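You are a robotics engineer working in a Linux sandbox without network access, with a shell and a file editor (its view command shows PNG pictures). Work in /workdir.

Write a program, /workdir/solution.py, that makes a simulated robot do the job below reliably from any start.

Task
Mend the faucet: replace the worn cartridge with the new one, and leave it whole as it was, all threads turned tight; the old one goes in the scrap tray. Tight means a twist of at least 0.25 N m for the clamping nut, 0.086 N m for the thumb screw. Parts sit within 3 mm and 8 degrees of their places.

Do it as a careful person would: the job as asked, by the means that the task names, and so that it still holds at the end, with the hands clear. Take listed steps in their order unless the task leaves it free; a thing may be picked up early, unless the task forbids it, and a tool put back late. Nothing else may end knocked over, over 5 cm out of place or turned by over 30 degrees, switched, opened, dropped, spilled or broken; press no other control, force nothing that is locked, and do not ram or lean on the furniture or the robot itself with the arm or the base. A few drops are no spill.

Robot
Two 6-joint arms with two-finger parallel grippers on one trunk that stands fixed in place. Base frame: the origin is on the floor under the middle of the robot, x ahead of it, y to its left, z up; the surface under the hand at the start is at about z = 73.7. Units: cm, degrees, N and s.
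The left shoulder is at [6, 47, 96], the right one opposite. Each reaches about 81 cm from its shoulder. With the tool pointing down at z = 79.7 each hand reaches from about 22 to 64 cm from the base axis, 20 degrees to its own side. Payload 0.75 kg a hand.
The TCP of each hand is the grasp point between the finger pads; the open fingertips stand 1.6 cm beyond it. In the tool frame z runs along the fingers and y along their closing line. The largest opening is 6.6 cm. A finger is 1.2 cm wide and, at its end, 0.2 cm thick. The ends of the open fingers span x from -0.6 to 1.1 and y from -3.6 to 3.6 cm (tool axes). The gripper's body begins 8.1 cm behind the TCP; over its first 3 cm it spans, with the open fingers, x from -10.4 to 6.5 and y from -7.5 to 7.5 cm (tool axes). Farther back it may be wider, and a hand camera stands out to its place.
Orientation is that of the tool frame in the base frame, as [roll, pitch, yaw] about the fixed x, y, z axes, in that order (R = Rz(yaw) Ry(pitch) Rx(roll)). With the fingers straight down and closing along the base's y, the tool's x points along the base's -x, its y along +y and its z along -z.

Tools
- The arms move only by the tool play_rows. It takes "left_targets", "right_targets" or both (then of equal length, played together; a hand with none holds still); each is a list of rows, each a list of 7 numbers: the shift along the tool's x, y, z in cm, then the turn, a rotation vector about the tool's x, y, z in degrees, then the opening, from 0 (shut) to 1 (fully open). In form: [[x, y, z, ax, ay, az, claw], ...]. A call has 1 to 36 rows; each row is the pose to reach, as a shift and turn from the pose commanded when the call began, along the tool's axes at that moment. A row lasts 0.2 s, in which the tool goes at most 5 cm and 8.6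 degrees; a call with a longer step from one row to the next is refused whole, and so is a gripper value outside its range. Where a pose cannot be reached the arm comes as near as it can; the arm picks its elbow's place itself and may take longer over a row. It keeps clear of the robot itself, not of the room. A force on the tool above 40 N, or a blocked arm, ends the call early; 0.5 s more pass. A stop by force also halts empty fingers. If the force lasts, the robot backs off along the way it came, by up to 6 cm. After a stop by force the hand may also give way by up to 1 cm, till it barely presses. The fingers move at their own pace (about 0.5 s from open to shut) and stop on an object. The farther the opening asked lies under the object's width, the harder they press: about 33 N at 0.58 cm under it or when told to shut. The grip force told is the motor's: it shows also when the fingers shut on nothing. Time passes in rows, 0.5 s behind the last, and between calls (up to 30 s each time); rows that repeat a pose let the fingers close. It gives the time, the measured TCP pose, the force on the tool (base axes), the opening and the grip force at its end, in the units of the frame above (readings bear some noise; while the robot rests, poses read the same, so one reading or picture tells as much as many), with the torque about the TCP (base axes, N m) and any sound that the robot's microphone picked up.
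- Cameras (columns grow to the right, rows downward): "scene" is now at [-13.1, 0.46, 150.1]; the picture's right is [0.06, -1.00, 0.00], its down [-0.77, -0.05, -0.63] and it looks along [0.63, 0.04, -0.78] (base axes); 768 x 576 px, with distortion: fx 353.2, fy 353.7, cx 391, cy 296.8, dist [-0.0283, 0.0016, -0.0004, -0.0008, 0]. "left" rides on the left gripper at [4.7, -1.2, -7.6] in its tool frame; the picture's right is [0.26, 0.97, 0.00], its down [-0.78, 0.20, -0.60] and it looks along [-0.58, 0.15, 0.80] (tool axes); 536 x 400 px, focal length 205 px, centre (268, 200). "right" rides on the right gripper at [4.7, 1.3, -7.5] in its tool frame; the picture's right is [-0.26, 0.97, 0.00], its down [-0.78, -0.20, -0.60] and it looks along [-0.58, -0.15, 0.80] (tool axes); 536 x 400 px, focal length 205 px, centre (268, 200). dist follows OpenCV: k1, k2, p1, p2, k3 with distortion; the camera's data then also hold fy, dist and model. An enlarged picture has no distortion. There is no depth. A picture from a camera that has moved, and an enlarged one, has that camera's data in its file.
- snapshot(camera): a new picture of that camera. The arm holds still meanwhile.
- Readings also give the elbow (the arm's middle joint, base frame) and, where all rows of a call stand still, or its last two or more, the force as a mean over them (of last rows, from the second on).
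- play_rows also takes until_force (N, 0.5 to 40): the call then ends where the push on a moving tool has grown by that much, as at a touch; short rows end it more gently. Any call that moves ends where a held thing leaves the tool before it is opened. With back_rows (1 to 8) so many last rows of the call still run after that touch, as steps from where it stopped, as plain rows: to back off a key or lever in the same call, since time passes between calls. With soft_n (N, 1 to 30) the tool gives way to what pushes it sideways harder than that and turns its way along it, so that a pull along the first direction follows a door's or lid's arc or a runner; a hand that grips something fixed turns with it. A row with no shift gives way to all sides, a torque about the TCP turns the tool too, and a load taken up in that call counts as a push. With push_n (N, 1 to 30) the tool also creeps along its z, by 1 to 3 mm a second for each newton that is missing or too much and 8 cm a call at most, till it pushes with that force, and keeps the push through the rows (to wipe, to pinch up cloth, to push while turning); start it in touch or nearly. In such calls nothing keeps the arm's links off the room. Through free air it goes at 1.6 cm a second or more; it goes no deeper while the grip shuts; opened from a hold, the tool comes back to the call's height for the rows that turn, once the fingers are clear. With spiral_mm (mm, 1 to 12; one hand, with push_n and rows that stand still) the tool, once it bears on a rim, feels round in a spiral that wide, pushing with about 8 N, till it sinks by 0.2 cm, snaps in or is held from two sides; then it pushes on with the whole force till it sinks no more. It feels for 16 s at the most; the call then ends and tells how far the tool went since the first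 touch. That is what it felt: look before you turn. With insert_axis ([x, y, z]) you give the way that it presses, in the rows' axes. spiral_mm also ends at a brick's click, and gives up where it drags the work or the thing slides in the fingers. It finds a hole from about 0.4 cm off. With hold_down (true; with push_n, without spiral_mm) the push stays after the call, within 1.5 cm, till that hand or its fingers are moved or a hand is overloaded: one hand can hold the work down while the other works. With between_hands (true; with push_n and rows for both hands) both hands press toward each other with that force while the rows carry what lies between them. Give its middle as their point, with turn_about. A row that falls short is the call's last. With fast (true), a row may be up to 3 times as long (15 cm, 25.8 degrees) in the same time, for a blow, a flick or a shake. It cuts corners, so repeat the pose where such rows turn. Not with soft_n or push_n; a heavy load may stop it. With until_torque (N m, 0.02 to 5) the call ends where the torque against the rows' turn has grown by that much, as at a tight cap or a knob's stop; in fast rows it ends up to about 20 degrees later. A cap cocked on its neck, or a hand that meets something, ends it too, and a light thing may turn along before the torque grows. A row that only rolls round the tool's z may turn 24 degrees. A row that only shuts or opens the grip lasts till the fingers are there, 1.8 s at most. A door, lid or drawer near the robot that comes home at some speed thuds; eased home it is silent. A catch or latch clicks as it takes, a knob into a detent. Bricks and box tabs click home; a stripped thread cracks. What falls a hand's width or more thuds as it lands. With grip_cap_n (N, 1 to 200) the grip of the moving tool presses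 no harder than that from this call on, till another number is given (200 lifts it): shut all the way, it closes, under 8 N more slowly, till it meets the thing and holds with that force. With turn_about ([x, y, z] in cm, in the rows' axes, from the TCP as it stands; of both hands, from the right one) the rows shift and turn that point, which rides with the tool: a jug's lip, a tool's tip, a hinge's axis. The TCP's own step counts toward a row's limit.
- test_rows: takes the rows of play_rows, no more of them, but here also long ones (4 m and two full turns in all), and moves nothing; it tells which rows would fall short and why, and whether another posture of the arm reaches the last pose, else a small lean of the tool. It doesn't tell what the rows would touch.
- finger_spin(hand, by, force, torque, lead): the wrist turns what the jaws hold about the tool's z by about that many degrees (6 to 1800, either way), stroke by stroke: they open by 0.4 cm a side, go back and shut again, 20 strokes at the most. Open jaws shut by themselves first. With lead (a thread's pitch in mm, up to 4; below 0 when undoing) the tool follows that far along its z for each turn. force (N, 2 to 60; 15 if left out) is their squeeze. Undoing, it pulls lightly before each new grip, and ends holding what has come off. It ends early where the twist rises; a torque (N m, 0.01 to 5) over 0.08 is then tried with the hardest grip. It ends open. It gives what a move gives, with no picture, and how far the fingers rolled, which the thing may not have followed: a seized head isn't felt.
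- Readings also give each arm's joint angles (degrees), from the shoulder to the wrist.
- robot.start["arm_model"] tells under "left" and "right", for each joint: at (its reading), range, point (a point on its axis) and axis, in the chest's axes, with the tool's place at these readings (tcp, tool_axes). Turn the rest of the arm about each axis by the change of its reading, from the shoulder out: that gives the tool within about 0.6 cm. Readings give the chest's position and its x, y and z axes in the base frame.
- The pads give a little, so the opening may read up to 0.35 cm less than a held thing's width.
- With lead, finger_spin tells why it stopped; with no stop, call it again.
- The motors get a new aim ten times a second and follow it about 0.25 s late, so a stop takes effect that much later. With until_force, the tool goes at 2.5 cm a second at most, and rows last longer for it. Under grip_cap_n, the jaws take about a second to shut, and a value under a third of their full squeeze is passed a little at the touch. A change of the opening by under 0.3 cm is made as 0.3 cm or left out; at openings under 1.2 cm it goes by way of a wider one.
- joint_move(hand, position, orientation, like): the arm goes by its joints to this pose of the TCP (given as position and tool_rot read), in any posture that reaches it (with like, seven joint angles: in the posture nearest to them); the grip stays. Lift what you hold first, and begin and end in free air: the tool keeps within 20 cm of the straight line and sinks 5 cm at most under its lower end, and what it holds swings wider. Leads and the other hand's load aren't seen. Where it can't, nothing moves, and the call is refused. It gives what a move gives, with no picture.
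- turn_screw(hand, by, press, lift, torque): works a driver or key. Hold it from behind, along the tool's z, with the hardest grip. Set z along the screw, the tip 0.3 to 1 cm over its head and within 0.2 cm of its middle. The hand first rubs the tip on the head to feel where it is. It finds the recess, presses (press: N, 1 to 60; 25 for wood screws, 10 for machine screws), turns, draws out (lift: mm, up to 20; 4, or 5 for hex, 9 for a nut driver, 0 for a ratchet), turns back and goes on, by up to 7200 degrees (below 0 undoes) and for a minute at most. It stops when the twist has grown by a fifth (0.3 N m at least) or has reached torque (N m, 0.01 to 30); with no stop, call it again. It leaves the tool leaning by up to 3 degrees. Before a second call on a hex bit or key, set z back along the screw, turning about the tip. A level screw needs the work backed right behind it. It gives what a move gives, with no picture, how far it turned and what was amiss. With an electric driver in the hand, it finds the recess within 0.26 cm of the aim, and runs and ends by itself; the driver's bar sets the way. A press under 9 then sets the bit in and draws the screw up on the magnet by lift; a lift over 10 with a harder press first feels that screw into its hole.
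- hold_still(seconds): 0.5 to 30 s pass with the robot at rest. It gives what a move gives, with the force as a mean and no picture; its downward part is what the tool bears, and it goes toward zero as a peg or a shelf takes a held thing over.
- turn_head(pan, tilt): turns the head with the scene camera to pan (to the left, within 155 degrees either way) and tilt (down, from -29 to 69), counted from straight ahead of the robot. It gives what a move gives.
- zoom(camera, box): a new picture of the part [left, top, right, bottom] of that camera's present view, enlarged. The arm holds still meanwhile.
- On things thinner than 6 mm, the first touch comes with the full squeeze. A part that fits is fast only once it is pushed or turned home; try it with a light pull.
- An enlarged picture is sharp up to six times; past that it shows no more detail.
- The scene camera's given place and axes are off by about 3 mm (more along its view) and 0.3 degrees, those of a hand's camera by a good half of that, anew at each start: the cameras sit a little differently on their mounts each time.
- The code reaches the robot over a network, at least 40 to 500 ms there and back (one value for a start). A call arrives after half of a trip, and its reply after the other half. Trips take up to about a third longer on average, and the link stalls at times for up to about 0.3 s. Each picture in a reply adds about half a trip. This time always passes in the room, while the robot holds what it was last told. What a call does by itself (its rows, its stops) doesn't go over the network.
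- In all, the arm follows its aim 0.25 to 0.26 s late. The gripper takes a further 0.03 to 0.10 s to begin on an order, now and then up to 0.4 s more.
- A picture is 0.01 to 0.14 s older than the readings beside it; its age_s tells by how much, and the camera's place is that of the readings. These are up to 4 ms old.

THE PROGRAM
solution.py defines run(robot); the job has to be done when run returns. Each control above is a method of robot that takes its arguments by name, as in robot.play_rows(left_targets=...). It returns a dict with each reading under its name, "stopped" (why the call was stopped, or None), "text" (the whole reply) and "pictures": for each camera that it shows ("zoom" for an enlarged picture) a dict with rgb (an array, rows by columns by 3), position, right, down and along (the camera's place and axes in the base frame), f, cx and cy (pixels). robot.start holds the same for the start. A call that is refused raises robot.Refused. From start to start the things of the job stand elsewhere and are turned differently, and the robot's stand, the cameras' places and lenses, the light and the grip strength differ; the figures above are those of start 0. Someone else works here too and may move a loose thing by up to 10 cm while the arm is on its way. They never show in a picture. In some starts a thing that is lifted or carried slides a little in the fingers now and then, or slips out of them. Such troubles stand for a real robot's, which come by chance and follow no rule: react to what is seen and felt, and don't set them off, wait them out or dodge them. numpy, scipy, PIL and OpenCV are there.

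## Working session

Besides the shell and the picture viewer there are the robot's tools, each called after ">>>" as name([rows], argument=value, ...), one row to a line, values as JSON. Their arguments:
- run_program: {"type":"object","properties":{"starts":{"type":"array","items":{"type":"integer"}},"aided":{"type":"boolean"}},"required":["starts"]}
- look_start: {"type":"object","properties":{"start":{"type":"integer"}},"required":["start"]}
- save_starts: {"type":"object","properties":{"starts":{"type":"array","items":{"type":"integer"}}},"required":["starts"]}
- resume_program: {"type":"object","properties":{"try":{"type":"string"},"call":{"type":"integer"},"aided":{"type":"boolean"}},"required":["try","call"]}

Start 0 reads:
t: 0.0
left_position: [28.69, 20.69, 113.1]
left_tool_rot: [179.5, -0.6, 179.9]
left_force: [0.2, 0.4, 0.2]
left_torque: [0.05, -0.03, 0.02]
left_grip_width: 6.59
left_grasp_force: 0.1
left_joint angles: [49.1, -0.2, 0.0, 76.6, 0.2, 104.4, 49.0]
left_elbow: [9.81, 42.6, 126.01]
right_position: [28.68, -2.73, 107.63]
right_tool_rot: [-179.2, -0.6, -179.7]
right_force: [-0.3, -0.9, -1.3]
right_torque: [0.03, 0.0, 0.01]
right_grip_width: 6.59
right_grasp_force: 0.1
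right_joint angles: [62.8, 34.6, 0.0, 35.2, 0.2, 111.2, 62.5]
right_elbow: [15.99, -27.5, 117.28]
chest position: [-0.01, -0.0, 96.0]
chest axes: [[1.0, 0.0, 0.0], [0.0, 1.0, 0.0], [0.0, 0.0, 1.0]]
head pan, tilt: [3.5, 50.9]
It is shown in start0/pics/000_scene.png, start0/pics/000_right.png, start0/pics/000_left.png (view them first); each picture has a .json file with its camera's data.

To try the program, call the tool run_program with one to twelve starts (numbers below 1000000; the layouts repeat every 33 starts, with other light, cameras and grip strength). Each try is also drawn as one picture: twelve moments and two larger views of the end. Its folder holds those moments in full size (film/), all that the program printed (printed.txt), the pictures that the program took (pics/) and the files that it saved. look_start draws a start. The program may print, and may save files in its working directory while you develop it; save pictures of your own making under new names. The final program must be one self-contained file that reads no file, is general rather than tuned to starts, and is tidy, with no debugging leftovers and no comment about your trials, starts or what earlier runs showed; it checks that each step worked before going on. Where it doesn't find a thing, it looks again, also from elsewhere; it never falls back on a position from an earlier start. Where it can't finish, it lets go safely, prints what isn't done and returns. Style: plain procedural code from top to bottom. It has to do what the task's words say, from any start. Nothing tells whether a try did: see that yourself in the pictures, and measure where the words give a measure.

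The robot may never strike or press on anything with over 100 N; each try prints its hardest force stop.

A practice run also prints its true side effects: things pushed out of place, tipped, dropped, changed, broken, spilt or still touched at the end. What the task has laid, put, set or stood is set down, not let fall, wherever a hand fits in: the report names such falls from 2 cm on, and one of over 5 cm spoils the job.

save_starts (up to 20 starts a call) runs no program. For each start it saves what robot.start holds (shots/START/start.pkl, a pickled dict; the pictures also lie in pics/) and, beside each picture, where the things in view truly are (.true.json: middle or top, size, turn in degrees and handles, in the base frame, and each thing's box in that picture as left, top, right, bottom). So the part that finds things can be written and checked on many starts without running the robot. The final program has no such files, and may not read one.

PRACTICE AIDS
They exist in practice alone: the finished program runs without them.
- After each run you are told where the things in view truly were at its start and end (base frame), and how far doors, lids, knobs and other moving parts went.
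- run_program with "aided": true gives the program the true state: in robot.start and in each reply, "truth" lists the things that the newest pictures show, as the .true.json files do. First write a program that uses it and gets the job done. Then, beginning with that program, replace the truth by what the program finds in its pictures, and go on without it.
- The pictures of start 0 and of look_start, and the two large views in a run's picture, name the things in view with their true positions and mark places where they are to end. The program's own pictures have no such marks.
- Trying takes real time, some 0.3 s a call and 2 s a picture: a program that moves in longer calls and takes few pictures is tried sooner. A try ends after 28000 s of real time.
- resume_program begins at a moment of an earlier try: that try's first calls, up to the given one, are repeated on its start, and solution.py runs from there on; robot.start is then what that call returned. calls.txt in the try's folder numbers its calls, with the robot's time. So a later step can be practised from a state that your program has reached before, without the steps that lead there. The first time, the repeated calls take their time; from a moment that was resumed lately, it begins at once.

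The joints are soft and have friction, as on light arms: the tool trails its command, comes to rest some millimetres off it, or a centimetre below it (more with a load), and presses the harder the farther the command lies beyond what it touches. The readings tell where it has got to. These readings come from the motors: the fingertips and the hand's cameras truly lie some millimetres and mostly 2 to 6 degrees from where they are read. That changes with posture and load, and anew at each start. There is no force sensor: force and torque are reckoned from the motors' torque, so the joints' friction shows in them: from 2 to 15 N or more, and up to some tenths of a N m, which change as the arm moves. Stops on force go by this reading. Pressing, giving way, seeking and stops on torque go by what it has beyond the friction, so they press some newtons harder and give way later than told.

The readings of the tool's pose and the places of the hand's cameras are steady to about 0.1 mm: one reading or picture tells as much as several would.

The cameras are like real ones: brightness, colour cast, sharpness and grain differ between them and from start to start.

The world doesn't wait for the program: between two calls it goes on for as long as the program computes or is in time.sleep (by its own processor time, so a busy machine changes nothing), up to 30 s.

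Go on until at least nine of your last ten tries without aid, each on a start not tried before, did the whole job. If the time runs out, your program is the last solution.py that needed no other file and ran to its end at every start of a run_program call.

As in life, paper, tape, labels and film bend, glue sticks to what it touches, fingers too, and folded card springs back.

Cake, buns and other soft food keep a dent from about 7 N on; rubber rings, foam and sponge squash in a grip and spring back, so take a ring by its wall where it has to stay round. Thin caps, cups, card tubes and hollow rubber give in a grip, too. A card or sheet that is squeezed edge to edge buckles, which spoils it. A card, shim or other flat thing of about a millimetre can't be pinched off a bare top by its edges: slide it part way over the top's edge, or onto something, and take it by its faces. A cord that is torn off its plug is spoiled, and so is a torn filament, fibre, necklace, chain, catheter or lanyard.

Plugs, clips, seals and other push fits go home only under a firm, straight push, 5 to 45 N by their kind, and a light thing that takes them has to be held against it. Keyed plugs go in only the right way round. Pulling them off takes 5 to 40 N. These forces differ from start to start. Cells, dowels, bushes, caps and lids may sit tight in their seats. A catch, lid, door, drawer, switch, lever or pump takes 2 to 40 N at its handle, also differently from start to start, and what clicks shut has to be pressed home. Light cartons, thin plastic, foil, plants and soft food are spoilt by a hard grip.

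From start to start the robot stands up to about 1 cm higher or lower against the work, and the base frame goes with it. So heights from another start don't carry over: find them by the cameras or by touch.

```bash
cd /workdir && ls -laR . | head -50 && cat start0/pics/*.json; nproc; free -g; python3 -c "import cv2, numpy, scipy; print(cv2.__version__, numpy.__version__, scipy.__version__)"
```

```text
.:
total 16
drwxr-xr-x  4 agent agent 4096 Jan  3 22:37 .
drwxr-xr-x 22 root  root  4096 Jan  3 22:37 ..
drwxr-xr-x  2 agent agent 4096 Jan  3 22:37 pics
drwxr-xr-x  3 agent agent 4096 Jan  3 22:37 start0

./pics:
total 8
drwxr-xr-x 2 agent agent 4096 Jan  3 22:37 .
drwxr-xr-x 4 agent agent 4096 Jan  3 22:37 ..

./start0:
total 12
drwxr-xr-x 3 agent agent 4096 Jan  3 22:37 .
drwxr-xr-x 4 agent agent 4096 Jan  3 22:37 ..
drwxr-xr-x 2 agent agent 4096 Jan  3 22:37 pics

./start0/pics:
total 1188
drwxr-xr-x 2 agent agent   4096 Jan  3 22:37 .
drwxr-xr-x 3 agent agent   4096 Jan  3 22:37 ..
-rw-r--r-- 1 agent agent    194 Jan  1  1970 000_left.json
-rw-r--r-- 1 agent agent 299339 Jan  1  1970 000_left.png
-rw-r--r-- 1 agent agent    198 Jan  1  1970 000_right.json
-rw-r--r-- 1 agent agent 272734 Jan  1  1970 000_right.png
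-rw-r--r-- 1 agent agent    274 Jan  1  1970 000_scene.json
-rw-r--r-- 1 agent agent 618217 Jan  1  1970 000_scene.png
{"position": [24.15, 19.34, 120.7], "right": [-0.2542, 0.9671, 0.0122], "down": [0.7828, 0.1984, 0.5898], "along": [0.568, 0.1595, -0.8075], "f": 204.6, "cx": 268.0, "cy": 200.0, "age_s": 0.026}{"position": [24.11, -1.31, 115.26], "right": [0.2502, 0.9681, -0.0171], "down": [0.7838, -0.1921, 0.5905], "along": [0.5683, -0.1611, -0.8069], "f": 204.6, "cx": 268.0, "cy": 200.0, "age_s": 0.036}{"position": [-13.1, 0.46, 150.1], "right": [0.0605, -0.9982, 0.0], "down": [-0.7742, -0.0469, -0.6312], "along": [0.6301, 0.0382, -0.7756], "f": 353.2, "cx": 391.0, "cy": 296.8, "fy": 353.7, "dist": [-0.0283, 0.0016, -0.0004, -0.0008, 0], "model": "radial", "age_s": 0.031}2
               total        used        free      shared  buff/cache   available
Mem:               3           0           3           0           0           3
Swap:              0           0           0
4.12.0 2.3.5 1.16.1
```

View /workdir/start0/pics/000_scene.png

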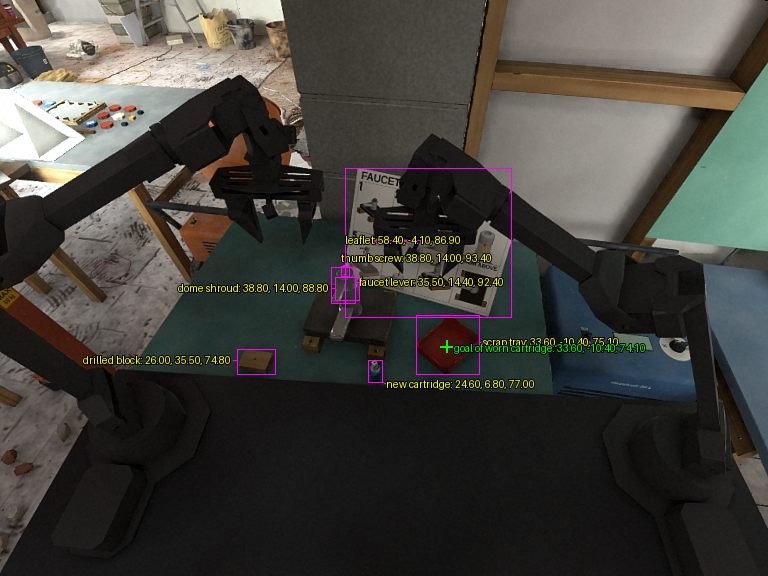

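View /workdir/start0/pics/000_right.png

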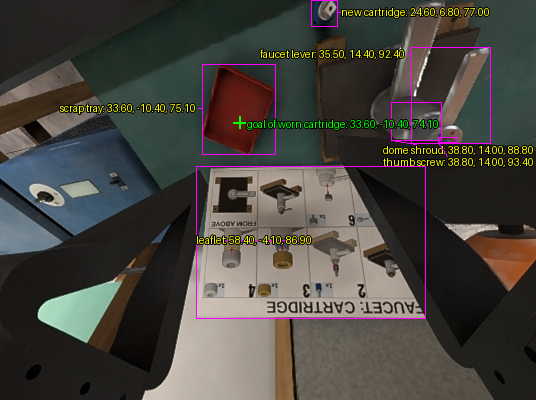

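View /workdir/start0/pics/000_left.png

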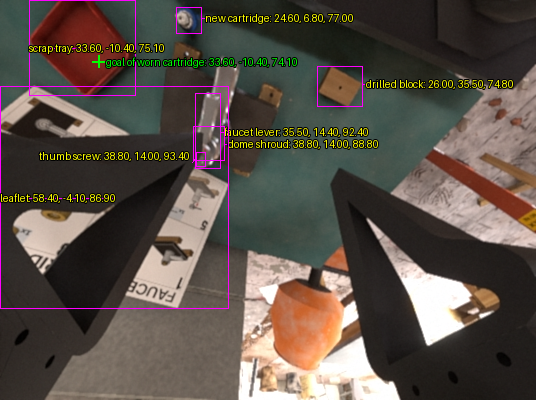

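>>> save_starts(starts=[0,1,2,3,4,5,6,7,8,9,10,11,12,13,14,15,16,17,18,19])

```text
shots/0: start.pkl, pics/000_scene.true.json, pics/000_right.true.json, pics/000_left.true.json
shots/1: start.pkl, pics/000_scene.true.json, pics/000_right.true.json, pics/000_left.true.json
shots/2: start.pkl, pics/000_scene.true.json, pics/000_right.true.json, pics/000_left.true.json
shots/3: start.pkl, pics/000_scene.true.json, pics/000_right.true.json, pics/000_left.true.json
shots/4: start.pkl, pics/000_scene.true.json, pics/000_right.true.json, pics/000_left.true.json
shots/5: start.pkl, pics/000_scene.true.json, pics/000_right.true.json, pics/000_left.true.json
shots/6: start.pkl, pics/000_scene.true.json, pics/000_right.true.json, pics/000_left.true.json
shots/7: start.pkl, pics/000_scene.true.json, pics/000_right.true.json, pics/000_left.true.json
shots/8: start.pkl, pics/000_scene.true.json, pics/000_right.true.json, pics/000_left.true.json
shots/9: start.pkl, pics/000_scene.true.json, pics/000_right.true.json, pics/000_left.true.json
shots/10: start.pkl, pics/000_scene.true.json, pics/000_right.true.json, pics/000_left.true.json
shots/11: start.pkl, pics/000_scene.true.json, pics/000_right.true.json, pics/000_left.true.json
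shots/12: start.pkl, pics/000_scene.true.json, pics/000_right.true.json, pics/000_left.true.json
shots/13: start.pkl, pics/000_scene.true.json, pics/000_right.true.json, pics/000_left.true.json
shots/14: start.pkl, pics/000_scene.true.json, pics/000_right.true.json, pics/000_left.true.json
shots/15: start.pkl, pics/000_scene.true.json, pics/000_right.true.json, pics/000_left.true.json
shots/16: start.pkl, pics/000_scene.true.json, pics/000_right.true.json, pics/000_left.true.json
shots/17: start.pkl, pics/000_scene.true.json, pics/000_right.true.json, pics/000_left.true.json
shots/18: start.pkl, pics/000_scene.true.json, pics/000_right.true.json, pics/000_left.true.json
shots/19: start.pkl, pics/000_scene.true.json, pics/000_right.true.json, pics/000_left.true.json
```

```bash
cd /workdir && ls shots shots/0 shots/0/pics; cat shots/0/pics/*scene.true.json; python3 -c "
import pickle
d=pickle.load(open('shots/0/start.pkl','rb'))
for k,v in d.items():
    if k!='pictures': print(k,':',v)
print({k:list(v.keys()) for k,v in d['pictures'].items()})
"
```

```text
shots:
0
1
10
11
12
13
14
15
16
17
18
19
2
3
4
5
6
7
8
9

shots/0:
pics
start.pkl

shots/0/pics:
000_left.json
000_left.png
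000_left.true.json
000_right.json
000_right.png
000_right.true.json
000_scene.json
000_scene.png
000_scene.true.json
{"time_s": 0.0, "things": [{"name": "new cartridge", "centre": [24.6, 6.8, 77.0], "size": [3.6, 3.0, 6.6], "yaw": -55.0, "tilt": 0, "foot_top_z": [73.7, 80.3], "box": [368, 360, 382, 382]}, {"name": "faucet lever", "centre": [35.5, 14.4, 92.4], "size": [3.8, 10.4, 3.1], "yaw": -96.0, "tilt": 0, "foot_top_z": [90.8, 94.0], "box": [331, 267, 355, 303]}, {"name": "dome shroud", "centre": [38.8, 14.0, 88.8], "size": [5.0, 5.0, 3.5], "yaw": -96.0, "tilt": 0, "foot_top_z": [87.1, 90.6], "box": [335, 277, 359, 300]}, {"name": "thumb screw", "centre": [38.8, 14.0, 93.4], "size": [1.8, 1.8, 2.5], "yaw": -96.0, "tilt": 0, "foot_top_z": [92.1, 94.6], "box": [341, 266, 349, 276]}, {"name": "scrap", "top": [33.6, -10.4, 74.1], "size": [12.4, 9.4], "yaw": 138.0}, {"name": "scrap tray", "centre": [33.6, -10.4, 75.1], "size": [13.0, 10.0, 2.8], "yaw": 138.0, "tilt": 0, "foot_top_z": [73.7, 76.5], "box": [416, 315, 479, 374]}, {"name": "leaflet", "centre": [58.4, -4.1, 86.9], "size": [42.0, 19.3, 26.5], "yaw": -107.0, "tilt": 0, "foot_top_z": [73.7, 100.2], "box": [345, 168, 511, 317]}, {"name": "drilled block", "centre": [26.0, 35.5, 74.8], "size": [7.0, 4.5, 2.2], "yaw": -96.0, "tilt": 0, "foot_top_z": [73.7, 75.9], "box": [237, 349, 275, 374]}]}stopped : None
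text : t: 0.0
left_position: [28.69, 20.69, 113.1]
left_tool_rot: [179.5, -0.6, 179.9]
left_force: [0.2, 0.4, 0.2]
left_torque: [0.05, -0.03, 0.02]
left_grip_width: 6.59
left_grasp_force: 0.1
left_joint angles: [49.1, -0.2, 0.0, 76.6, 0.2, 104.4, 49.0]
left_elbow: [9.81, 42.6, 126.01]
right_position: [28.68, -2.73, 107.63]
right_tool_rot: [-179.2, -0.6, -179.7]
right_force: [-0.3, -0.9, -1.3]
right_torque: [0.03, 0.0, 0.01]
right_grip_width: 6.59
right_grasp_force: 0.1
right_joint angles: [62.8, 34.6, 0.0, 35.2, 0.2, 111.2, 62.5]
right_elbow: [15.99, -27.5, 117.28]
chest position: [-0.01, -0.0, 96.0]
chest axes: [[1.0, 0.0, 0.0], [0.0, 1.0, 0.0], [0.0, 0.0, 1.0]]
head pan, tilt: [3.5, 50.9]
t : 0.0
left_position : [28.69, 20.69, 113.1]
left_tool_rot : [179.5, -0.6, 179.9]
left_force : [0.2, 0.4, 0.2]
left_torque : [0.05, -0.03, 0.02]
left_grip_width : 6.59
left_grasp_force : 0.1
left_joint angles : [49.1, -0.2, 0.0, 76.6, 0.2, 104.4, 49.0]
left_elbow : [9.81, 42.6, 126.01]
right_position : [28.68, -2.73, 107.63]
right_tool_rot : [-179.2, -0.6, -179.7]
right_force : [-0.3, -0.9, -1.3]
right_torque : [0.03, 0.0, 0.01]
right_grip_width : 6.59
right_grasp_force : 0.1
right_joint angles : [62.8, 34.6, 0.0, 35.2, 0.2, 111.2, 62.5]
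right_elbow : [15.99, -27.5, 117.28]
chest position : [-0.01, -0.0, 96.0]
chest axes : [[1.0, 0.0, 0.0], [0.0, 1.0, 0.0], [0.0, 0.0, 1.0]]
head pan, tilt : [3.5, 50.9]
arm_model : {'left': {'at': [49.15, -0.2, 0.01, 76.6, 0.16, 104.44, 49.02], 'range': [[-175.0, 175.0], [-104.0, 70.0], [0.0, 0.0], [2.0, 178.0], [-175.0, 175.0], [-105.0, 126.0], [-175.0, 175.0]], 'point': [[6.0, 47.0, -4.81], [6.0, 47.0, 0.0], [6.0, 47.0, 0.0], [9.83, 42.57, 30.02], [22.54, 27.87, 34.72], [28.9, 20.52, 37.07], [28.78, 20.62, 26.6]], 'axis': [[0.0, 0.0, -1.0], [0.7564, 0.6541, 0.0], [0.0, 0.0, 0.0], [0.7564, 0.6541, 0.0], [-0.6358, 0.7352, -0.2351], [0.7568, 0.6536, -0.0026], [0.0116, -0.0094, 0.9999]], 'slides': [False, False, False, False, False, False, False], 'tcp': [28.68, 20.7, 17.1], 'tool_axes': [[-0.9999, 0.002, 0.0108], [0.0021, 1.0, 0.0093], [-0.0108, 0.0094, -0.9999]]}, 'right': {'at': [62.81, 34.65, 0.0, 35.24, 0.23, 111.17, 62.52], 'range': [[-175.0, 175.0], [-104.0, 70.0], [0.0, 0.0], [2.0, 178.0], [-175.0, 175.0], [-105.0, 126.0], [-175.0, 175.0]], 'point': [[6.0, -47.0, -4.8], [6.0, -47.0, 0.0], [6.0, -47.0, 0.0], [16.03, -27.47, 21.29], [24.62, -10.77, 28.17], [28.91, -2.41, 31.61], [28.78, -2.57, 21.14]], 'axis': [[0.0, 0.0, 1.0], [-0.8895, 0.457, 0.0], [0.0, 0.0, 0.0], [-0.8895, 0.457, 0.0], [0.4291, 0.8352, 0.3439], [-0.8901, 0.4557, 0.0038], [-0.0118, -0.0146, -0.9998]], 'slides': [False, False, False, False, False, False, False], 'tcp': [28.68, -2.71, 11.64], 'tool_axes': [[-0.9999, -0.0057, 0.0111], [-0.0058, 0.9999, -0.0145], [-0.011, -0.0146, -0.9998]]}}
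{'scene': ['position', 'right', 'down', 'along', 'f', 'cx', 'cy', 'fy', 'dist', 'model', 'age_s', 'rgb'], 'right': ['position', 'right', 'down', 'along', 'f', 'cx', 'cy', 'age_s', 'rgb'], 'left': ['position', 'right', 'down', 'along', 'f', 'cx', 'cy', 'age_s', 'rgb']}
```

>>> save_starts(starts=[20,21,22,23,24,25,26,27,28,29,30,31,32])

```text
shots/20: start.pkl, pics/000_scene.true.json, pics/000_right.true.json, pics/000_left.true.json
shots/21: start.pkl, pics/000_scene.true.json, pics/000_right.true.json, pics/000_left.true.json
shots/22: start.pkl, pics/000_scene.true.json, pics/000_right.true.json, pics/000_left.true.json
shots/23: start.pkl, pics/000_scene.true.json, pics/000_right.true.json, pics/000_left.true.json
shots/24: start.pkl, pics/000_scene.true.json, pics/000_right.true.json, pics/000_left.true.json
shots/25: start.pkl, pics/000_scene.true.json, pics/000_right.true.json, pics/000_left.true.json
shots/26: start.pkl, pics/000_scene.true.json, pics/000_right.true.json, pics/000_left.true.json
shots/27: start.pkl, pics/000_scene.true.json, pics/000_right.true.json, pics/000_left.true.json
shots/28: start.pkl, pics/000_scene.true.json, pics/000_right.true.json, pics/000_left.true.json
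shots/29: start.pkl, pics/000_scene.true.json, pics/000_right.true.json, pics/000_left.true.json
shots/30: start.pkl, pics/000_scene.true.json, pics/000_right.true.json, pics/000_left.true.json
shots/31: start.pkl, pics/000_scene.true.json, pics/000_right.true.json, pics/000_left.true.json
shots/32: start.pkl, pics/000_scene.true.json, pics/000_right.true.json, pics/000_left.true.json
```

```bash
cd /workdir && mkdir -p dev && cat > dev/truth.py <<'E'
import json,glob,pickle,sys
def truth(s):
    T={}
    for c in ('scene','left','right'):
        for t in json.load(open(f'/workdir/shots/{s}/pics/000_{c}.true.json'))['things']:
            T.setdefault(t['name'],t)
    return T
def start(s): return pickle.load(open(f'/workdir/shots/{s}/start.pkl','rb'))
if __name__=='__main__':
  for s in range(33):
    T=truth(s); d=start(s)
    print(s,d['left_position'],d['right_position'],d['head pan, tilt'],d['pictures']['scene']['position'])
    for k,t in sorted(T.items()):
        if k=='scrap': continue
        print('    ',k,t.get('centre',t.get('top')),t['size'],t['yaw'],t.get('foot_top_z'))
E
python3 dev/truth.py
```

```text
0 [28.69, 20.69, 113.1] [28.68, -2.73, 107.63] [3.5, 50.9] [-13.1    0.46 150.1 ]
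     dome shroud [38.8, 14.0, 88.8] [5.0, 5.0, 3.5] -96.0 [87.1, 90.6]
     drilled block [26.0, 35.5, 74.8] [7.0, 4.5, 2.2] -96.0 [73.7, 75.9]
     faucet lever [35.5, 14.4, 92.4] [3.8, 10.4, 3.1] -96.0 [90.8, 94.0]
     leaflet [58.4, -4.1, 86.9] [42.0, 19.3, 26.5] -107.0 [73.7, 100.2]
     new cartridge [24.6, 6.8, 77.0] [3.6, 3.0, 6.6] -55.0 [73.7, 80.3]
     scrap tray [33.6, -10.4, 75.1] [13.0, 10.0, 2.8] 138.0 [73.7, 76.5]
     thumb screw [38.8, 14.0, 93.4] [1.8, 1.8, 2.5] -96.0 [92.1, 94.6]
1 [34.32, 23.93, 108.16] [27.99, -6.76, 108.12] [11.5, 56.5] [-13.79   1.4  149.38]
     dome shroud [38.6, 15.8, 89.3] [5.0, 5.0, 3.5] -90.0 [87.5, 91.0]
     drilled block [23.8, 35.9, 75.2] [7.0, 4.5, 2.2] -90.0 [74.1, 76.3]
     faucet lever [35.3, 15.8, 92.8] [3.8, 10.4, 3.1] -90.0 [91.3, 94.4]
     leaflet [62.1, 6.1, 87.4] [42.0, 19.3, 26.5] -93.0 [74.1, 100.6]
     new cartridge [30.9, -7.0, 77.4] [3.6, 3.0, 6.6] 45.0 [74.1, 80.7]
     scrap tray [36.5, -16.2, 75.5] [13.0, 10.0, 2.8] 0.0 [74.1, 76.9]
     thumb screw [38.6, 15.8, 93.8] [1.8, 1.8, 2.5] -90.0 [92.6, 95.1]
2 [30.0, 74.33, 106.51] [27.62, -8.4, 107.6] [-15.6, 53.7] [-13.63  -1.97 149.73]
     dome shroud [40.4, 8.0, 88.7] [5.0, 5.0, 3.5] -92.0 [87.0, 90.5]
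     faucet lever [37.1, 8.1, 92.3] [3.8, 10.4, 3.1] -92.0 [90.7, 93.9]
     new cartridge [33.4, -5.7, 76.8] [3.6, 3.0, 6.6] -103.0 [73.5, 80.1]
     scrap tray [45.3, -10.3, 74.9] [13.0, 10.0, 2.8] 33.0 [73.5, 76.3]
     thumb screw [40.4, 8.0, 93.3] [1.8, 1.8, 2.5] -92.0 [92.0, 94.5]
3 [33.85, 24.55, 109.38] [28.39, -4.77, 107.13] [-2.8, 61.5] [-14.22  -0.32 148.78]
     dome shroud [39.1, 16.3, 88.3] [5.0, 5.0, 3.5] -47.0 [86.6, 90.1]
     faucet lever [36.6, 14.0, 91.9] [3.8, 10.4, 3.1] -47.0 [90.3, 93.5]
     leaflet [64.6, 18.7, 86.4] [42.0, 19.3, 26.5] -57.0 [73.1, 99.7]
     new cartridge [27.0, -1.5, 76.4] [3.6, 3.0, 6.6] 69.0 [73.1, 79.7]
     thumb screw [39.1, 16.3, 92.9] [1.8, 1.8, 2.5] -47.0 [91.6, 94.1]
4 [35.72, 67.86, 106.27] [30.93, -17.06, 112.17] [-17.6, 46.3] [-13.05  -2.42 150.73]
     dome shroud [46.5, -2.0, 88.4] [5.0, 5.0, 3.5] -126.0 [86.7, 90.2]
     faucet lever [43.8, 0.0, 92.0] [3.8, 10.4, 3.1] -126.0 [90.4, 93.6]
     leaflet [57.1, -21.5, 86.5] [42.0, 19.3, 26.5] -125.0 [73.2, 99.8]
     new cartridge [43.4, -14.9, 76.5] [3.6, 3.0, 6.6] -100.0 [73.2, 79.8]
     scrap tray [28.3, -23.1, 74.6] [13.0, 10.0, 2.8] -146.0 [73.2, 76.0]
     thumb screw [46.5, -2.0, 93.0] [1.8, 1.8, 2.5] -126.0 [91.7, 94.2]
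5 [31.0, 17.06, 108.59] [28.23, -6.0, 108.5] [6.3, 58.8] [-13.93   0.75 149.1 ]
     dome shroud [45.0, 15.3, 89.7] [5.0, 5.0, 3.5] -80.0 [87.9, 91.4]
     drilled block [26.7, 32.3, 75.6] [7.0, 4.5, 2.2] -80.0 [74.5, 76.7]
     faucet lever [41.8, 14.7, 93.3] [3.8, 10.4, 3.1] -80.0 [91.7, 94.8]
     new cartridge [42.1, -5.9, 77.8] [3.6, 3.0, 6.6] 66.0 [74.5, 81.1]
     scrap tray [48.8, -16.5, 75.9] [13.0, 10.0, 2.8] 10.0 [74.5, 77.3]
     thumb screw [45.0, 15.3, 94.2] [1.8, 1.8, 2.5] -80.0 [93.0, 95.5]
6 [34.25, 23.99, 107.2] [28.42, -5.01, 107.09] [-6.0, 45.7] [-12.67  -0.84 150.81]
     dome shroud [46.2, 10.2, 88.3] [5.0, 5.0, 3.5] -104.0 [86.5, 90.0]
     drilled block [36.7, 33.3, 74.2] [7.0, 4.5, 2.2] -104.0 [73.1, 75.3]
     faucet lever [43.0, 11.1, 91.9] [3.8, 10.4, 3.1] -104.0 [90.3, 93.4]
     new cartridge [40.0, -0.8, 76.4] [3.6, 3.0, 6.6] 153.0 [73.1, 79.7]
     scrap tray [33.8, -13.8, 74.5] [13.0, 10.0, 2.8] -52.0 [73.1, 75.9]
     thumb screw [46.2, 10.2, 92.8] [1.8, 1.8, 2.5] -104.0 [91.6, 94.1]
7 [33.59, 28.91, 113.06] [28.52, -3.88, 107.3] [1.9, 57.8] [-13.79   0.24 149.23]
     dome shroud [38.2, 19.1, 88.5] [5.0, 5.0, 3.5] -87.0 [86.7, 90.2]
     drilled block [22.3, 38.3, 74.4] [7.0, 4.5, 2.2] -87.0 [73.3, 75.5]
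     faucet lever [34.9, 18.9, 92.1] [3.8, 10.4, 3.1] -87.0 [90.5, 93.7]
     leaflet [64.5, -2.3, 86.6] [42.0, 19.3, 26.5] -85.0 [73.3, 99.9]
     new cartridge [34.1, 4.7, 76.6] [3.6, 3.0, 6.6] 155.0 [73.3, 79.9]
     scrap tray [37.8, -13.0, 74.7] [13.0, 10.0, 2.8] 3.0 [73.3, 76.1]
     thumb screw [38.2, 19.1, 93.1] [1.8, 1.8, 2.5] -87.0 [91.8, 94.3]
8 [27.36, 22.53, 115.9] [28.66, -2.97, 108.82] [2.4, 54.3] [-13.43   0.31 149.64]
     dome shroud [41.7, 14.5, 90.0] [5.0, 5.0, 3.5] -95.0 [88.2, 91.7]
     drilled block [28.6, 35.8, 75.9] [7.0, 4.5, 2.2] -95.0 [74.8, 77.0]
     faucet lever [38.4, 14.8, 93.6] [3.8, 10.4, 3.1] -95.0 [92.0, 95.2]
     leaflet [63.2, -9.5, 88.1] [42.0, 19.3, 26.5] -97.0 [74.8, 101.4]
     new cartridge [46.6, -4.0, 78.1] [3.6, 3.0, 6.6] -115.0 [74.8, 81.4]
     scrap tray [36.7, -17.2, 76.2] [13.0, 10.0, 2.8] -5.0 [74.8, 77.6]
     thumb screw [41.7, 14.5, 94.6] [1.8, 1.8, 2.5] -95.0 [93.3, 95.8]
9 [26.82, 23.16, 116.52] [28.63, -3.5, 107.39] [14.9, 44.5] [-12.8    2.11 150.98]
     dome shroud [41.4, 15.1, 88.5] [5.0, 5.0, 3.5] -87.0 [86.8, 90.3]
     drilled block [25.5, 34.4, 74.5] [7.0, 4.5, 2.2] -87.0 [73.4, 75.6]
     faucet lever [38.1, 15.0, 92.1] [3.8, 10.4, 3.1] -87.0 [90.6, 93.7]
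     new cartridge [41.6, 0.9, 76.7] [3.6, 3.0, 6.6] -126.0 [73.4, 80.0]
     scrap tray [41.0, -16.9, 74.8] [13.0, 10.0, 2.8] 3.0 [73.4, 76.2]
     thumb screw [41.4, 15.1, 93.1] [1.8, 1.8, 2.5] -87.0 [91.9, 94.4]
10 [27.34, 9.16, 107.81] [26.61, -11.11, 111.27] [2.7, 50.3] [-13.03   0.36 150.17]
     dome shroud [42.5, 4.5, 88.9] [5.0, 5.0, 3.5] -102.0 [87.2, 90.7]
     drilled block [31.9, 27.1, 74.9] [7.0, 4.5, 2.2] -102.0 [73.8, 76.0]
     faucet lever [39.3, 5.2, 92.5] [3.8, 10.4, 3.1] -102.0 [91.0, 94.1]
     leaflet [59.5, -15.4, 87.0] [42.0, 19.3, 26.5] -101.0 [73.8, 100.3]
     new cartridge [32.3, -13.7, 77.1] [3.6, 3.0, 6.6] -71.0 [73.8, 80.4]
     scrap tray [34.0, -26.4, 75.2] [13.0, 10.0, 2.8] -12.0 [73.8, 76.6]
     thumb screw [42.5, 4.5, 93.5] [1.8, 1.8, 2.5] -102.0 [92.3, 94.8]
11 [30.61, 17.69, 111.23] [28.01, -6.84, 108.93] [-18.9, 57.4] [-14.12  -2.25 149.27]
     dome shroud [40.5, 12.6, 90.0] [5.0, 5.0, 3.5] -89.0 [88.3, 91.8]
     drilled block [25.2, 32.4, 76.0] [7.0, 4.5, 2.2] -89.0 [74.9, 77.1]
     faucet lever [37.2, 12.5, 93.6] [3.8, 10.4, 3.1] -89.0 [92.1, 95.2]
     leaflet [62.8, -5.3, 88.1] [42.0, 19.3, 26.5] -102.0 [74.9, 101.4]
     new cartridge [43.6, -4.9, 78.2] [3.6, 3.0, 6.6] 54.0 [74.9, 81.5]
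     scrap tray [39.0, -19.4, 76.3] [13.0, 10.0, 2.8] 1.0 [74.9, 77.7]
     thumb screw [40.5, 12.6, 94.6] [1.8, 1.8, 2.5] -89.0 [93.4, 95.9]
12 [31.3, 27.8, 115.19] [28.63, -3.83, 108.71] [-12.3, 44.8] [-12.74  -1.74 150.93]
     dome shroud [48.2, 19.3, 89.9] [5.0, 5.0, 3.5] -92.0 [88.1, 91.6]
     drilled block [33.8, 39.8, 75.8] [7.0, 4.5, 2.2] -92.0 [74.7, 76.9]
     faucet lever [44.9, 19.4, 93.5] [3.8, 10.4, 3.1] -92.0 [91.9, 95.0]
     new cartridge [47.5, -0.9, 78.0] [3.6, 3.0, 6.6] -134.0 [74.7, 81.3]
     scrap tray [45.2, -12.6, 76.1] [13.0, 10.0, 2.8] -2.0 [74.7, 77.5]
     thumb screw [48.2, 19.3, 94.5] [1.8, 1.8, 2.5] -92.0 [93.2, 95.7]
13 [30.51, 17.76, 107.59] [28.7, -2.92, 107.51] [-13.5, 62.2] [-14.46  -1.5  148.71]
     dome shroud [37.9, 13.3, 88.6] [5.0, 5.0, 3.5] -94.0 [86.9, 90.4]
     drilled block [24.2, 34.2, 74.6] [7.0, 4.5, 2.2] -94.0 [73.5, 75.7]
     faucet lever [34.6, 13.5, 92.2] [3.8, 10.4, 3.1] -94.0 [90.6, 93.8]
     leaflet [63.7, -3.2, 86.7] [42.0, 19.3, 26.5] -88.0 [73.5, 100.0]
     new cartridge [36.1, 0.1, 76.8] [3.6, 3.0, 6.6] -124.0 [73.5, 80.1]
     scrap tray [33.8, -18.5, 74.9] [13.0, 10.0, 2.8] -4.0 [73.5, 76.3]
     thumb screw [37.9, 13.3, 93.2] [1.8, 1.8, 2.5] -94.0 [91.9, 94.4]
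14 [35.63, 28.47, 111.05] [28.83, -1.58, 107.11] [22.0, 49.2] [-13.5    2.91 150.31]
     dome shroud [48.9, 17.7, 88.3] [5.0, 5.0, 3.5] -100.0 [86.6, 90.1]
     drilled block [37.7, 40.0, 74.2] [7.0, 4.5, 2.2] -100.0 [73.1, 75.3]
     faucet lever [45.6, 18.2, 91.9] [3.8, 10.4, 3.1] -100.0 [90.3, 93.5]
     new cartridge [31.8, 7.9, 76.4] [3.6, 3.0, 6.6] 157.0 [73.1, 79.7]
     scrap tray [46.6, -3.3, 74.5] [13.0, 10.0, 2.8] 142.0 [73.1, 75.9]
     thumb screw [48.9, 17.7, 92.9] [1.8, 1.8, 2.5] -100.0 [91.6, 94.1]
15 [31.95, 27.07, 112.75] [27.6, -8.23, 108.04] [-9.6, 62.3] [-14.39  -1.06 148.7 ]
     dome shroud [42.0, 14.4, 89.2] [5.0, 5.0, 3.5] -76.0 [87.5, 91.0]
     drilled block [22.6, 30.1, 75.2] [7.0, 4.5, 2.2] -76.0 [74.1, 76.3]
     faucet lever [38.8, 13.6, 92.8] [3.8, 10.4, 3.1] -76.0 [91.3, 94.4]
     new cartridge [47.4, 0.0, 77.4] [3.6, 3.0, 6.6] -23.0 [74.1, 80.7]
     scrap tray [43.8, -14.2, 75.5] [13.0, 10.0, 2.8] 72.0 [74.1, 76.9]
     thumb screw [42.0, 14.4, 93.8] [1.8, 1.8, 2.5] -76.0 [92.6, 95.1]
16 [42.48, 40.12, 107.79] [28.81, -1.89, 107.55] [25.2, 55.6] [-14.24   3.05 149.48]
     dome shroud [45.8, 15.7, 88.8] [5.0, 5.0, 3.5] -101.0 [87.0, 90.5]
     drilled block [34.9, 38.3, 74.7] [7.0, 4.5, 2.2] -101.0 [73.6, 75.8]
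     faucet lever [42.5, 16.4, 92.4] [3.8, 10.4, 3.1] -101.0 [90.8, 93.9]
     new cartridge [31.7, 16.3, 76.9] [3.6, 3.0, 6.6] 18.0 [73.6, 80.2]
     scrap tray [46.5, -4.7, 75.0] [13.0, 10.0, 2.8] -77.0 [73.6, 76.4]
     thumb screw [45.8, 15.7, 93.3] [1.8, 1.8, 2.5] -101.0 [92.1, 94.6]
17 [39.84, 33.13, 108.35] [28.11, -6.39, 108.17] [3.5, 45.7] [-12.64   0.49 150.8 ]
     dome shroud [43.7, 14.1, 89.3] [5.0, 5.0, 3.5] -90.0 [87.6, 91.1]
     drilled block [28.8, 34.2, 75.3] [7.0, 4.5, 2.2] -90.0 [74.2, 76.4]
     faucet lever [40.3, 14.1, 92.9] [3.8, 10.4, 3.1] -90.0 [91.4, 94.5]
     leaflet [63.2, -9.6, 87.5] [42.0, 19.3, 26.5] -96.0 [74.2, 100.7]
     new cartridge [29.7, 4.7, 77.5] [3.6, 3.0, 6.6] 178.0 [74.2, 80.8]
     scrap tray [41.5, -17.9, 75.6] [13.0, 10.0, 2.8] 0.0 [74.2, 77.0]
     thumb screw [43.7, 14.1, 93.9] [1.8, 1.8, 2.5] -90.0 [92.7, 95.2]
18 [34.88, 27.85, 110.21] [30.05, -46.96, 115.62] [7.7, 46.8] [-12.79   1.06 150.65]
     dome shroud [41.5, 19.4, 89.1] [5.0, 5.0, 3.5] -92.0 [87.4, 90.9]
     drilled block [27.4, 40.0, 75.1] [7.0, 4.5, 2.2] -92.0 [74.0, 76.2]
     faucet lever [38.2, 19.5, 92.7] [3.8, 10.4, 3.1] -93.0 [91.2, 94.3]
     new cartridge [27.0, 10.7, 77.3] [3.6, 3.0, 6.6] -34.0 [74.0, 80.6]
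     thumb screw [41.5, 19.4, 93.7] [1.8, 1.8, 2.5] -92.0 [92.5, 95.0]
19 [31.47, 16.14, 109.34] [27.01, -10.02, 111.88] [-17.7, 65.0] [-14.92  -1.84 148.4 ]
     dome shroud [38.4, 9.9, 88.3] [5.0, 5.0, 3.5] -85.0 [86.5, 90.0]
     drilled block [21.6, 28.4, 74.2] [7.0, 4.5, 2.2] -85.0 [73.1, 75.3]
     faucet lever [35.1, 9.6, 91.9] [3.8, 10.4, 3.1] -85.0 [90.3, 93.4]
     leaflet [63.6, -0.3, 86.4] [42.0, 19.3, 26.5] -90.0 [73.1, 99.7]
     new cartridge [32.5, -6.6, 76.4] [3.6, 3.0, 6.6] -177.0 [73.1, 79.7]
     scrap tray [39.4, -22.2, 74.5] [13.0, 10.0, 2.8] 5.0 [73.1, 75.9]
     thumb screw [38.4, 9.9, 92.9] [1.8, 1.8, 2.5] -85.0 [91.6, 94.1]
20 [30.19, 38.42, 114.25] [28.83, -0.92, 107.93] [5.8, 45.6] [-12.65   0.82 150.83]
     dome shroud [43.4, 25.5, 88.8] [5.0, 5.0, 3.5] -90.0 [87.0, 90.5]
     drilled block [28.3, 45.5, 74.7] [7.0, 4.5, 2.2] -90.0 [73.6, 75.8]
     faucet lever [40.0, 25.5, 92.4] [3.8, 10.4, 3.1] -90.0 [90.8, 93.9]
     new cartridge [54.0, 12.5, 76.9] [3.6, 3.0, 6.6] -110.0 [73.6, 80.2]
     scrap tray [38.7, -2.9, 75.0] [13.0, 10.0, 2.8] 111.0 [73.6, 76.4]
     thumb screw [43.4, 25.5, 93.4] [1.8, 1.8, 2.5] -90.0 [92.1, 94.6]
21 [31.14, 16.71, 111.13] [27.35, -9.23, 110.94] [12.0, 49.3] [-13.11   1.62 150.31]
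     dome shroud [42.5, 7.2, 89.5] [5.0, 5.0, 3.5] -87.0 [87.7, 91.2]
     drilled block [26.6, 26.5, 75.4] [7.0, 4.5, 2.2] -87.0 [74.3, 76.5]
     faucet lever [39.2, 7.1, 93.1] [3.8, 10.4, 3.1] -87.0 [91.5, 94.6]
     new cartridge [25.8, -5.5, 77.6] [3.6, 3.0, 6.6] 114.0 [74.3, 80.9]
     scrap tray [44.0, -11.7, 75.7] [13.0, 10.0, 2.8] 31.0 [74.3, 77.1]
     thumb screw [42.5, 7.2, 94.0] [1.8, 1.8, 2.5] -87.0 [92.8, 95.3]
22 [28.31, 21.23, 111.84] [28.55, -4.31, 108.72] [-1.1, 54.5] [-1.3440e+01 -1.3000e-01  1.4962e+02]
     dome shroud [40.4, 15.3, 89.9] [5.0, 5.0, 3.5] -86.0 [88.1, 91.6]
     drilled block [24.0, 34.2, 75.8] [7.0, 4.5, 2.2] -86.0 [74.7, 76.9]
     faucet lever [37.1, 15.1, 93.5] [3.8, 10.4, 3.1] -86.0 [91.9, 95.0]
     new cartridge [40.2, -7.1, 78.0] [3.6, 3.0, 6.6] 93.0 [74.7, 81.3]
     scrap tray [40.8, -16.7, 76.1] [13.0, 10.0, 2.8] 4.0 [74.7, 77.5]
     thumb screw [40.4, 15.3, 94.4] [1.8, 1.8, 2.5] -86.0 [93.2, 95.7]
23 [34.62, 47.1, 108.85] [30.03, -47.12, 115.66] [23.7, 43.9] [-13.17   3.31 151.07]
     dome shroud [39.0, 26.3, 89.8] [5.0, 5.0, 3.5] -80.0 [88.1, 91.6]
     drilled block [20.9, 43.5, 75.8] [7.0, 4.5, 2.2] -80.0 [74.7, 76.9]
     faucet lever [35.7, 25.8, 93.4] [3.8, 10.4, 3.1] -80.0 [91.8, 95.0]
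     new cartridge [34.2, 12.5, 78.0] [3.6, 3.0, 6.6] -94.0 [74.7, 81.3]
     thumb screw [39.0, 26.3, 94.4] [1.8, 1.8, 2.5] -80.0 [93.1, 95.6]
24 [34.38, 23.78, 108.6] [26.88, -10.53, 108.59] [9.6, 46.1] [-12.77   1.34 150.75]
     dome shroud [40.4, 10.2, 89.6] [5.0, 5.0, 3.5] -82.0 [87.9, 91.4]
     drilled block [22.8, 28.0, 75.6] [7.0, 4.5, 2.2] -82.0 [74.5, 76.7]
     faucet lever [37.1, 9.8, 93.2] [3.8, 10.4, 3.1] -82.0 [91.6, 94.8]
     new cartridge [34.2, -6.4, 77.8] [3.6, 3.0, 6.6] 149.0 [74.5, 81.1]
     scrap tray [42.9, -21.7, 75.9] [13.0, 10.0, 2.8] 8.0 [74.5, 77.3]
     thumb screw [40.4, 10.2, 94.2] [1.8, 1.8, 2.5] -82.0 [92.9, 95.4]
25 [40.02, 41.26, 110.99] [28.75, -2.01, 107.45] [10.2, 49.4] [-13.07   1.38 150.3 ]
     dome shroud [39.6, 16.8, 88.7] [5.0, 5.0, 3.5] -91.0 [86.9, 90.4]
     drilled block [24.9, 37.1, 74.6] [7.0, 4.5, 2.2] -91.0 [73.5, 75.7]
     faucet lever [36.2, 16.9, 92.3] [3.8, 10.4, 3.1] -91.0 [90.7, 93.8]
     leaflet [63.4, -4.2, 86.8] [42.0, 19.3, 26.5] -90.0 [73.5, 100.1]
     new cartridge [22.5, 9.4, 76.8] [3.6, 3.0, 6.6] -124.0 [73.5, 80.1]
     scrap tray [37.1, -15.1, 74.9] [13.0, 10.0, 2.8] -1.0 [73.5, 76.3]
     thumb screw [39.6, 16.8, 93.3] [1.8, 1.8, 2.5] -91.0 [92.0, 94.5]
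26 [27.08, 31.98, 116.73] [30.04, -46.97, 115.63] [-2.7, 58.4] [-13.87  -0.33 149.15]
     dome shroud [37.8, 23.4, 90.0] [5.0, 5.0, 3.5] -83.0 [88.2, 91.7]
     drilled block [20.5, 41.5, 75.9] [7.0, 4.5, 2.2] -83.0 [74.8, 77.0]
     faucet lever [34.5, 23.0, 93.6] [3.8, 10.4, 3.1] -83.0 [92.0, 95.1]
     new cartridge [31.4, 3.0, 78.1] [3.6, 3.0, 6.6] 100.0 [74.8, 81.4]
     thumb screw [37.8, 23.4, 94.5] [1.8, 1.8, 2.5] -83.0 [93.3, 95.8]
27 [30.22, 18.38, 107.35] [27.24, -9.69, 111.73] [-5.0, 50.3] [-13.06  -0.68 150.18]
     dome shroud [40.1, 12.2, 88.4] [5.0, 5.0, 3.5] -56.0 [86.6, 90.1]
     drilled block [16.4, 20.3, 74.3] [7.0, 4.5, 2.2] -56.0 [73.2, 75.4]
     faucet lever [37.3, 10.3, 92.0] [3.8, 10.4, 3.1] -56.0 [90.4, 93.5]
     new cartridge [43.1, -11.7, 76.5] [3.6, 3.0, 6.6] 33.0 [73.2, 79.8]
     thumb screw [40.1, 12.2, 92.9] [1.8, 1.8, 2.5] -56.0 [91.7, 94.2]
28 [29.34, 37.22, 119.23] [30.03, -46.98, 115.62] [2.5, 43.7] [-12.47   0.36 151.09]
     dome shroud [37.1, 29.4, 89.6] [5.0, 5.0, 3.5] -84.0 [87.8, 91.3]
     faucet lever [33.8, 29.0, 93.2] [3.8, 10.4, 3.1] -84.0 [91.6, 94.8]
     new cartridge [28.8, 14.8, 77.7] [3.6, 3.0, 6.6] -137.0 [74.4, 81.0]
     thumb screw [37.1, 29.4, 94.2] [1.8, 1.8, 2.5] -84.0 [92.9, 95.4]
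29 [29.98, 18.83, 108.52] [28.53, -3.95, 108.33] [8.8, 53.1] [-13.38   1.14 149.81]
     dome shroud [44.1, 15.6, 89.5] [5.0, 5.0, 3.5] -80.0 [87.7, 91.2]
     drilled block [26.0, 32.9, 75.4] [7.0, 4.5, 2.2] -80.0 [74.3, 76.5]
     faucet lever [40.9, 15.1, 93.1] [3.8, 10.4, 3.1] -80.0 [91.5, 94.7]
     new cartridge [43.4, -1.6, 77.6] [3.6, 3.0, 6.6] -123.0 [74.3, 80.9]
     scrap tray [47.5, -16.2, 75.7] [13.0, 10.0, 2.8] 10.0 [74.3, 77.1]
     thumb screw [44.1, 15.6, 94.1] [1.8, 1.8, 2.5] -80.0 [92.8, 95.3]
30 [28.56, 30.6, 112.94] [30.03, -46.95, 115.69] [18.6, 50.1] [-13.41   2.45 150.2 ]
     dome shroud [36.4, 21.9, 89.6] [5.0, 5.0, 3.5] -88.0 [87.9, 91.4]
     drilled block [20.9, 41.4, 75.6] [7.0, 4.5, 2.2] -88.0 [74.5, 76.7]
     faucet lever [33.1, 21.8, 93.2] [3.8, 10.4, 3.1] -88.0 [91.6, 94.8]
     new cartridge [31.3, 4.4, 77.8] [3.6, 3.0, 6.6] 120.0 [74.5, 81.1]
     thumb screw [36.4, 21.9, 94.2] [1.8, 1.8, 2.5] -88.0 [92.9, 95.4]
31 [34.84, 23.07, 107.83] [28.28, -5.23, 107.65] [-0.2, 55.9] [-1.3580e+01 -3.0000e-02  1.4945e+02]
     dome shroud [38.9, 9.3, 88.9] [5.0, 5.0, 3.5] -99.0 [87.1, 90.6]
     drilled block [27.4, 31.5, 74.8] [7.0, 4.5, 2.2] -99.0 [73.7, 75.9]
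     faucet lever [35.6, 9.9, 92.5] [3.8, 10.4, 3.1] -99.0 [90.9, 94.0]
     leaflet [62.2, -5.7, 87.0] [42.0, 19.3, 26.5] -97.0 [73.7, 100.2]
     new cartridge [25.9, 0.2, 77.0] [3.6, 3.0, 6.6] 110.0 [73.7, 80.3]
     scrap tray [31.7, -21.9, 75.1] [13.0, 10.0, 2.8] -9.0 [73.7, 76.5]
     thumb screw [38.9, 9.3, 93.4] [1.8, 1.8, 2.5] -99.0 [92.2, 94.7]
32 [33.19, 25.42, 110.61] [27.42, -8.84, 107.99] [-5.5, 46.5] [-12.73  -0.76 150.7 ]
     dome shroud [41.1, 12.9, 89.0] [5.0, 5.0, 3.5] -96.0 [87.3, 90.8]
     drilled block [28.1, 34.3, 75.0] [7.0, 4.5, 2.2] -96.0 [73.9, 76.1]
     faucet lever [37.8, 13.2, 92.6] [3.8, 10.4, 3.1] -96.0 [91.1, 94.2]
     leaflet [63.3, -10.5, 87.1] [42.0, 19.3, 26.5] -94.0 [73.9, 100.4]
     new cartridge [44.0, -3.5, 77.2] [3.6, 3.0, 6.6] -154.0 [73.9, 80.5]
     scrap tray [31.5, -15.3, 75.3] [13.0, 10.0, 2.8] -82.0 [73.9, 76.7]
     thumb screw [41.1, 12.9, 93.6] [1.8, 1.8, 2.5] -96.0 [92.4, 94.9]
```

```bash
cd /workdir && cat > solution.py <<'E'
import numpy as np, pickle
def run(robot):
    print([m for m in dir(robot) if not m.startswith('_')])
    r=robot.joint_move(hand='left',position=[30,50,112],orientation=[180,0,180]); print(r['text']); print(list(r.keys()), list(r['pictures'].keys()))
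    r=robot.joint_move(hand='right',position=[30,-50,112],orientation=[180,0,180]); print(r['text'])
    r=robot.snapshot(camera='scene'); print(r['text'])
    for box in ([340,160,520,320],[345,165,445,245],[420,165,520,245],[345,235,445,315],[420,235,520,315],[290,260,410,360],[315,255,379,319],[350,345,400,395],[225,335,289,385]):
        r=robot.zoom(camera='scene',box=box); print(r['text']); print({k:(v if k!='rgb' else v.shape) for k,v in r['pictures']['zoom'].items()})
    r=robot.play_rows(left_targets=[[0,0,0,0,0,0,1]]); print(r['text']); print(list(r.keys()), list(r['pictures'].keys()))
    print(r.get('truth'))
E
```

```text
(no output)
```

>>> run_program(starts=[0], aided=true)

```text
start 0: the program ran to its end; ended at 7 s after 13 calls; force stops 0; side effects: none; picture: runs/003_start0/film.png
truly, at the start (base frame, cm): new cartridge middle [24.6, 6.8, 77.0], turned -55.0 degrees; faucet lever middle [35.5, 14.4, 92.4], turned -96.0 degrees; dome shroud middle [38.8, 14.0, 88.8], turned -96.0 degrees; thumb screw middle [38.8, 14.0, 93.4], turned -96.0 degrees; scrap top [33.6, -10.4, 74.1], turned 138.0 degrees; scrap tray middle [33.6, -10.4, 75.1], turned 138.0 degrees; leaflet middle [58.4, -4.1, 86.9], turned -107.0 degrees; drilled block middle [26.0, 35.5, 74.8], turned -96.0 degrees
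truly, at the end (base frame, cm): new cartridge middle [24.6, 6.8, 77.0], turned -55.0 degrees; faucet lever middle [35.5, 14.4, 92.4], turned -96.0 degrees; dome shroud middle [38.8, 14.0, 88.8], turned -96.0 degrees; thumb screw middle [38.8, 14.0, 93.4], turned -96.0 degrees; scrap top [33.6, -10.4, 74.1], turned 138.0 degrees; drilled block middle [26.0, 35.5, 74.8], turned -96.0 degrees; dehumidifier switch middle [39.9, -47.4, 72.9], turned to -0.0 degrees (shut 0.0, open 50.0); humidity dial middle [38.0, -70.4, 72.7], turned to 0.0 degrees (shut 0.0, open 180.0)
truly, parts that move: dehumidifier switch turns from 0 (shut) to 50 (open) degrees: -0 at the start, -0 to -0 on the way, -0 at the end; humidity dial turns from 0 (shut) to 180 (open) degrees: 0 at the start, 0 to 0 on the way, 0 at the end
'rgb': (576, 768, 3)}
t: 7.1
left_position: [30.18, 49.94, 111.66]
left_tool_rot: [-179.8, -1.2, 179.9]
left_force: [10.1, 0.0, 7.0]
left_mean force: [8.55, 0.52, 6.23]
left_torque: [-0.04, 0.32, -0.02]
left_grip_width: 6.59
left_grasp_force: 0.0
left_joint angles: [-6.9, -20.1, 0.0, 99.7, 0.0, 101.6, -7.1]
left_elbow: [1.3, 46.39, 126.21]
right_position: [30.18, -49.99, 111.62]
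right_tool_rot: [180.0, -0.9, -179.9]
right_force: [7.4, -0.6, 6.2]
right_mean force: [7.91, -0.56, 5.56]
right_torque: [-0.08, 0.14, -0.04]
right_grip_width: 6.59
right_grasp_force: 0.0
right_joint angles: [-7.0, -20.3, 0.0, 100.0, -0.1, 101.3, -7.1]
right_elbow: [1.2, -46.41, 126.21]
left joints allow a turn about the tool's z of: [160.0, -180.0]
chest position: [-0.01, -0.0, 96.0]
chest axes: [[1.0, 0.0, 0.0], [0.0, 1.0, 0.0], [0.0, 0.0, 1.0]]
head pan, tilt: [3.5, 50.9]
['stopped', 'text', 't', 'left_position', 'left_tool_rot', 'left_force', 'left_mean force', 'left_torque', 'left_grip_width', 'left_grasp_force', 'left_joint angles', 'left_elbow', 'right_position', 'right_tool_rot', 'right_force', 'right_mean force', 'right_torque', 'right_grip_width', 'right_grasp_force', 'right_joint angles', 'right_elbow', "left joints allow a turn about the tool's z of", 'chest position', 'chest axes', 'head pan, tilt', 'truth', 'pictures'] []
[{'name': 'new cartridge', 'centre': [24.6, 6.8, 77.0], 'size': [3.6, 3.0, 6.6], 'yaw': -55.0, 'tilt': 0, 'foot_top_z': [73.7, 80.3]}, {'name': 'faucet lever', 'centre': [35.5, 14.4, 92.4], 'size': [3.8, 10.4, 3.1], 'yaw': -96.0, 'tilt': 0, 'foot_top_z': [90.8, 94.0]}, {'name': 'dome shroud', 'centre': [38.8, 14.0, 88.8], 'size': [5.0, 5.0, 3.5], 'yaw': -96.0, 'tilt': 0, 'foot_top_z': [87.1, 90.6]}, {'name': 'thumb screw', 'centre': [38.8, 14.0, 93.4], 'size': [1.8, 1.8, 2.5], 'yaw': -96.0, 'tilt': 0, 'foot_top_z': [92.1, 94.6]}, {'name': 'scrap', 'top': [33.6, -10.4, 74.1], 'size': [12.4, 9.4], 'yaw': 138.0}, {'name': 'drilled block', 'centre': [26.0, 35.5, 74.8], 'size': [7.0, 4.5, 2.2], 'yaw': -96.0, 'tilt': 0, 'foot_top_z': [73.7, 75.9]}, {'name': 'dehumidifier switch', 'centre': [39.9, -47.4, 72.9], 'handles': [[39.6, -47.4, 73.5]], 'moves':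 'turns', 'axis': [0.1, 0.99, 0.0], 'pivot': [40.4, -47.5, 71.7], 'now': -0.0, 'shut_open': [0.0, 50.0]}, {'name': 'humidity dial', 'centre': [38.0, -70.4, 72.7], 'handles': [[38.0, -70.4, 73.5]], 'moves': 'turns', 'axis': [0.0, 0.0, -1.0], 'pivot': [38.0, -70.4, 71.7], 'now': 0.0, 'shut_open': [0.0, 180.0]}]
```

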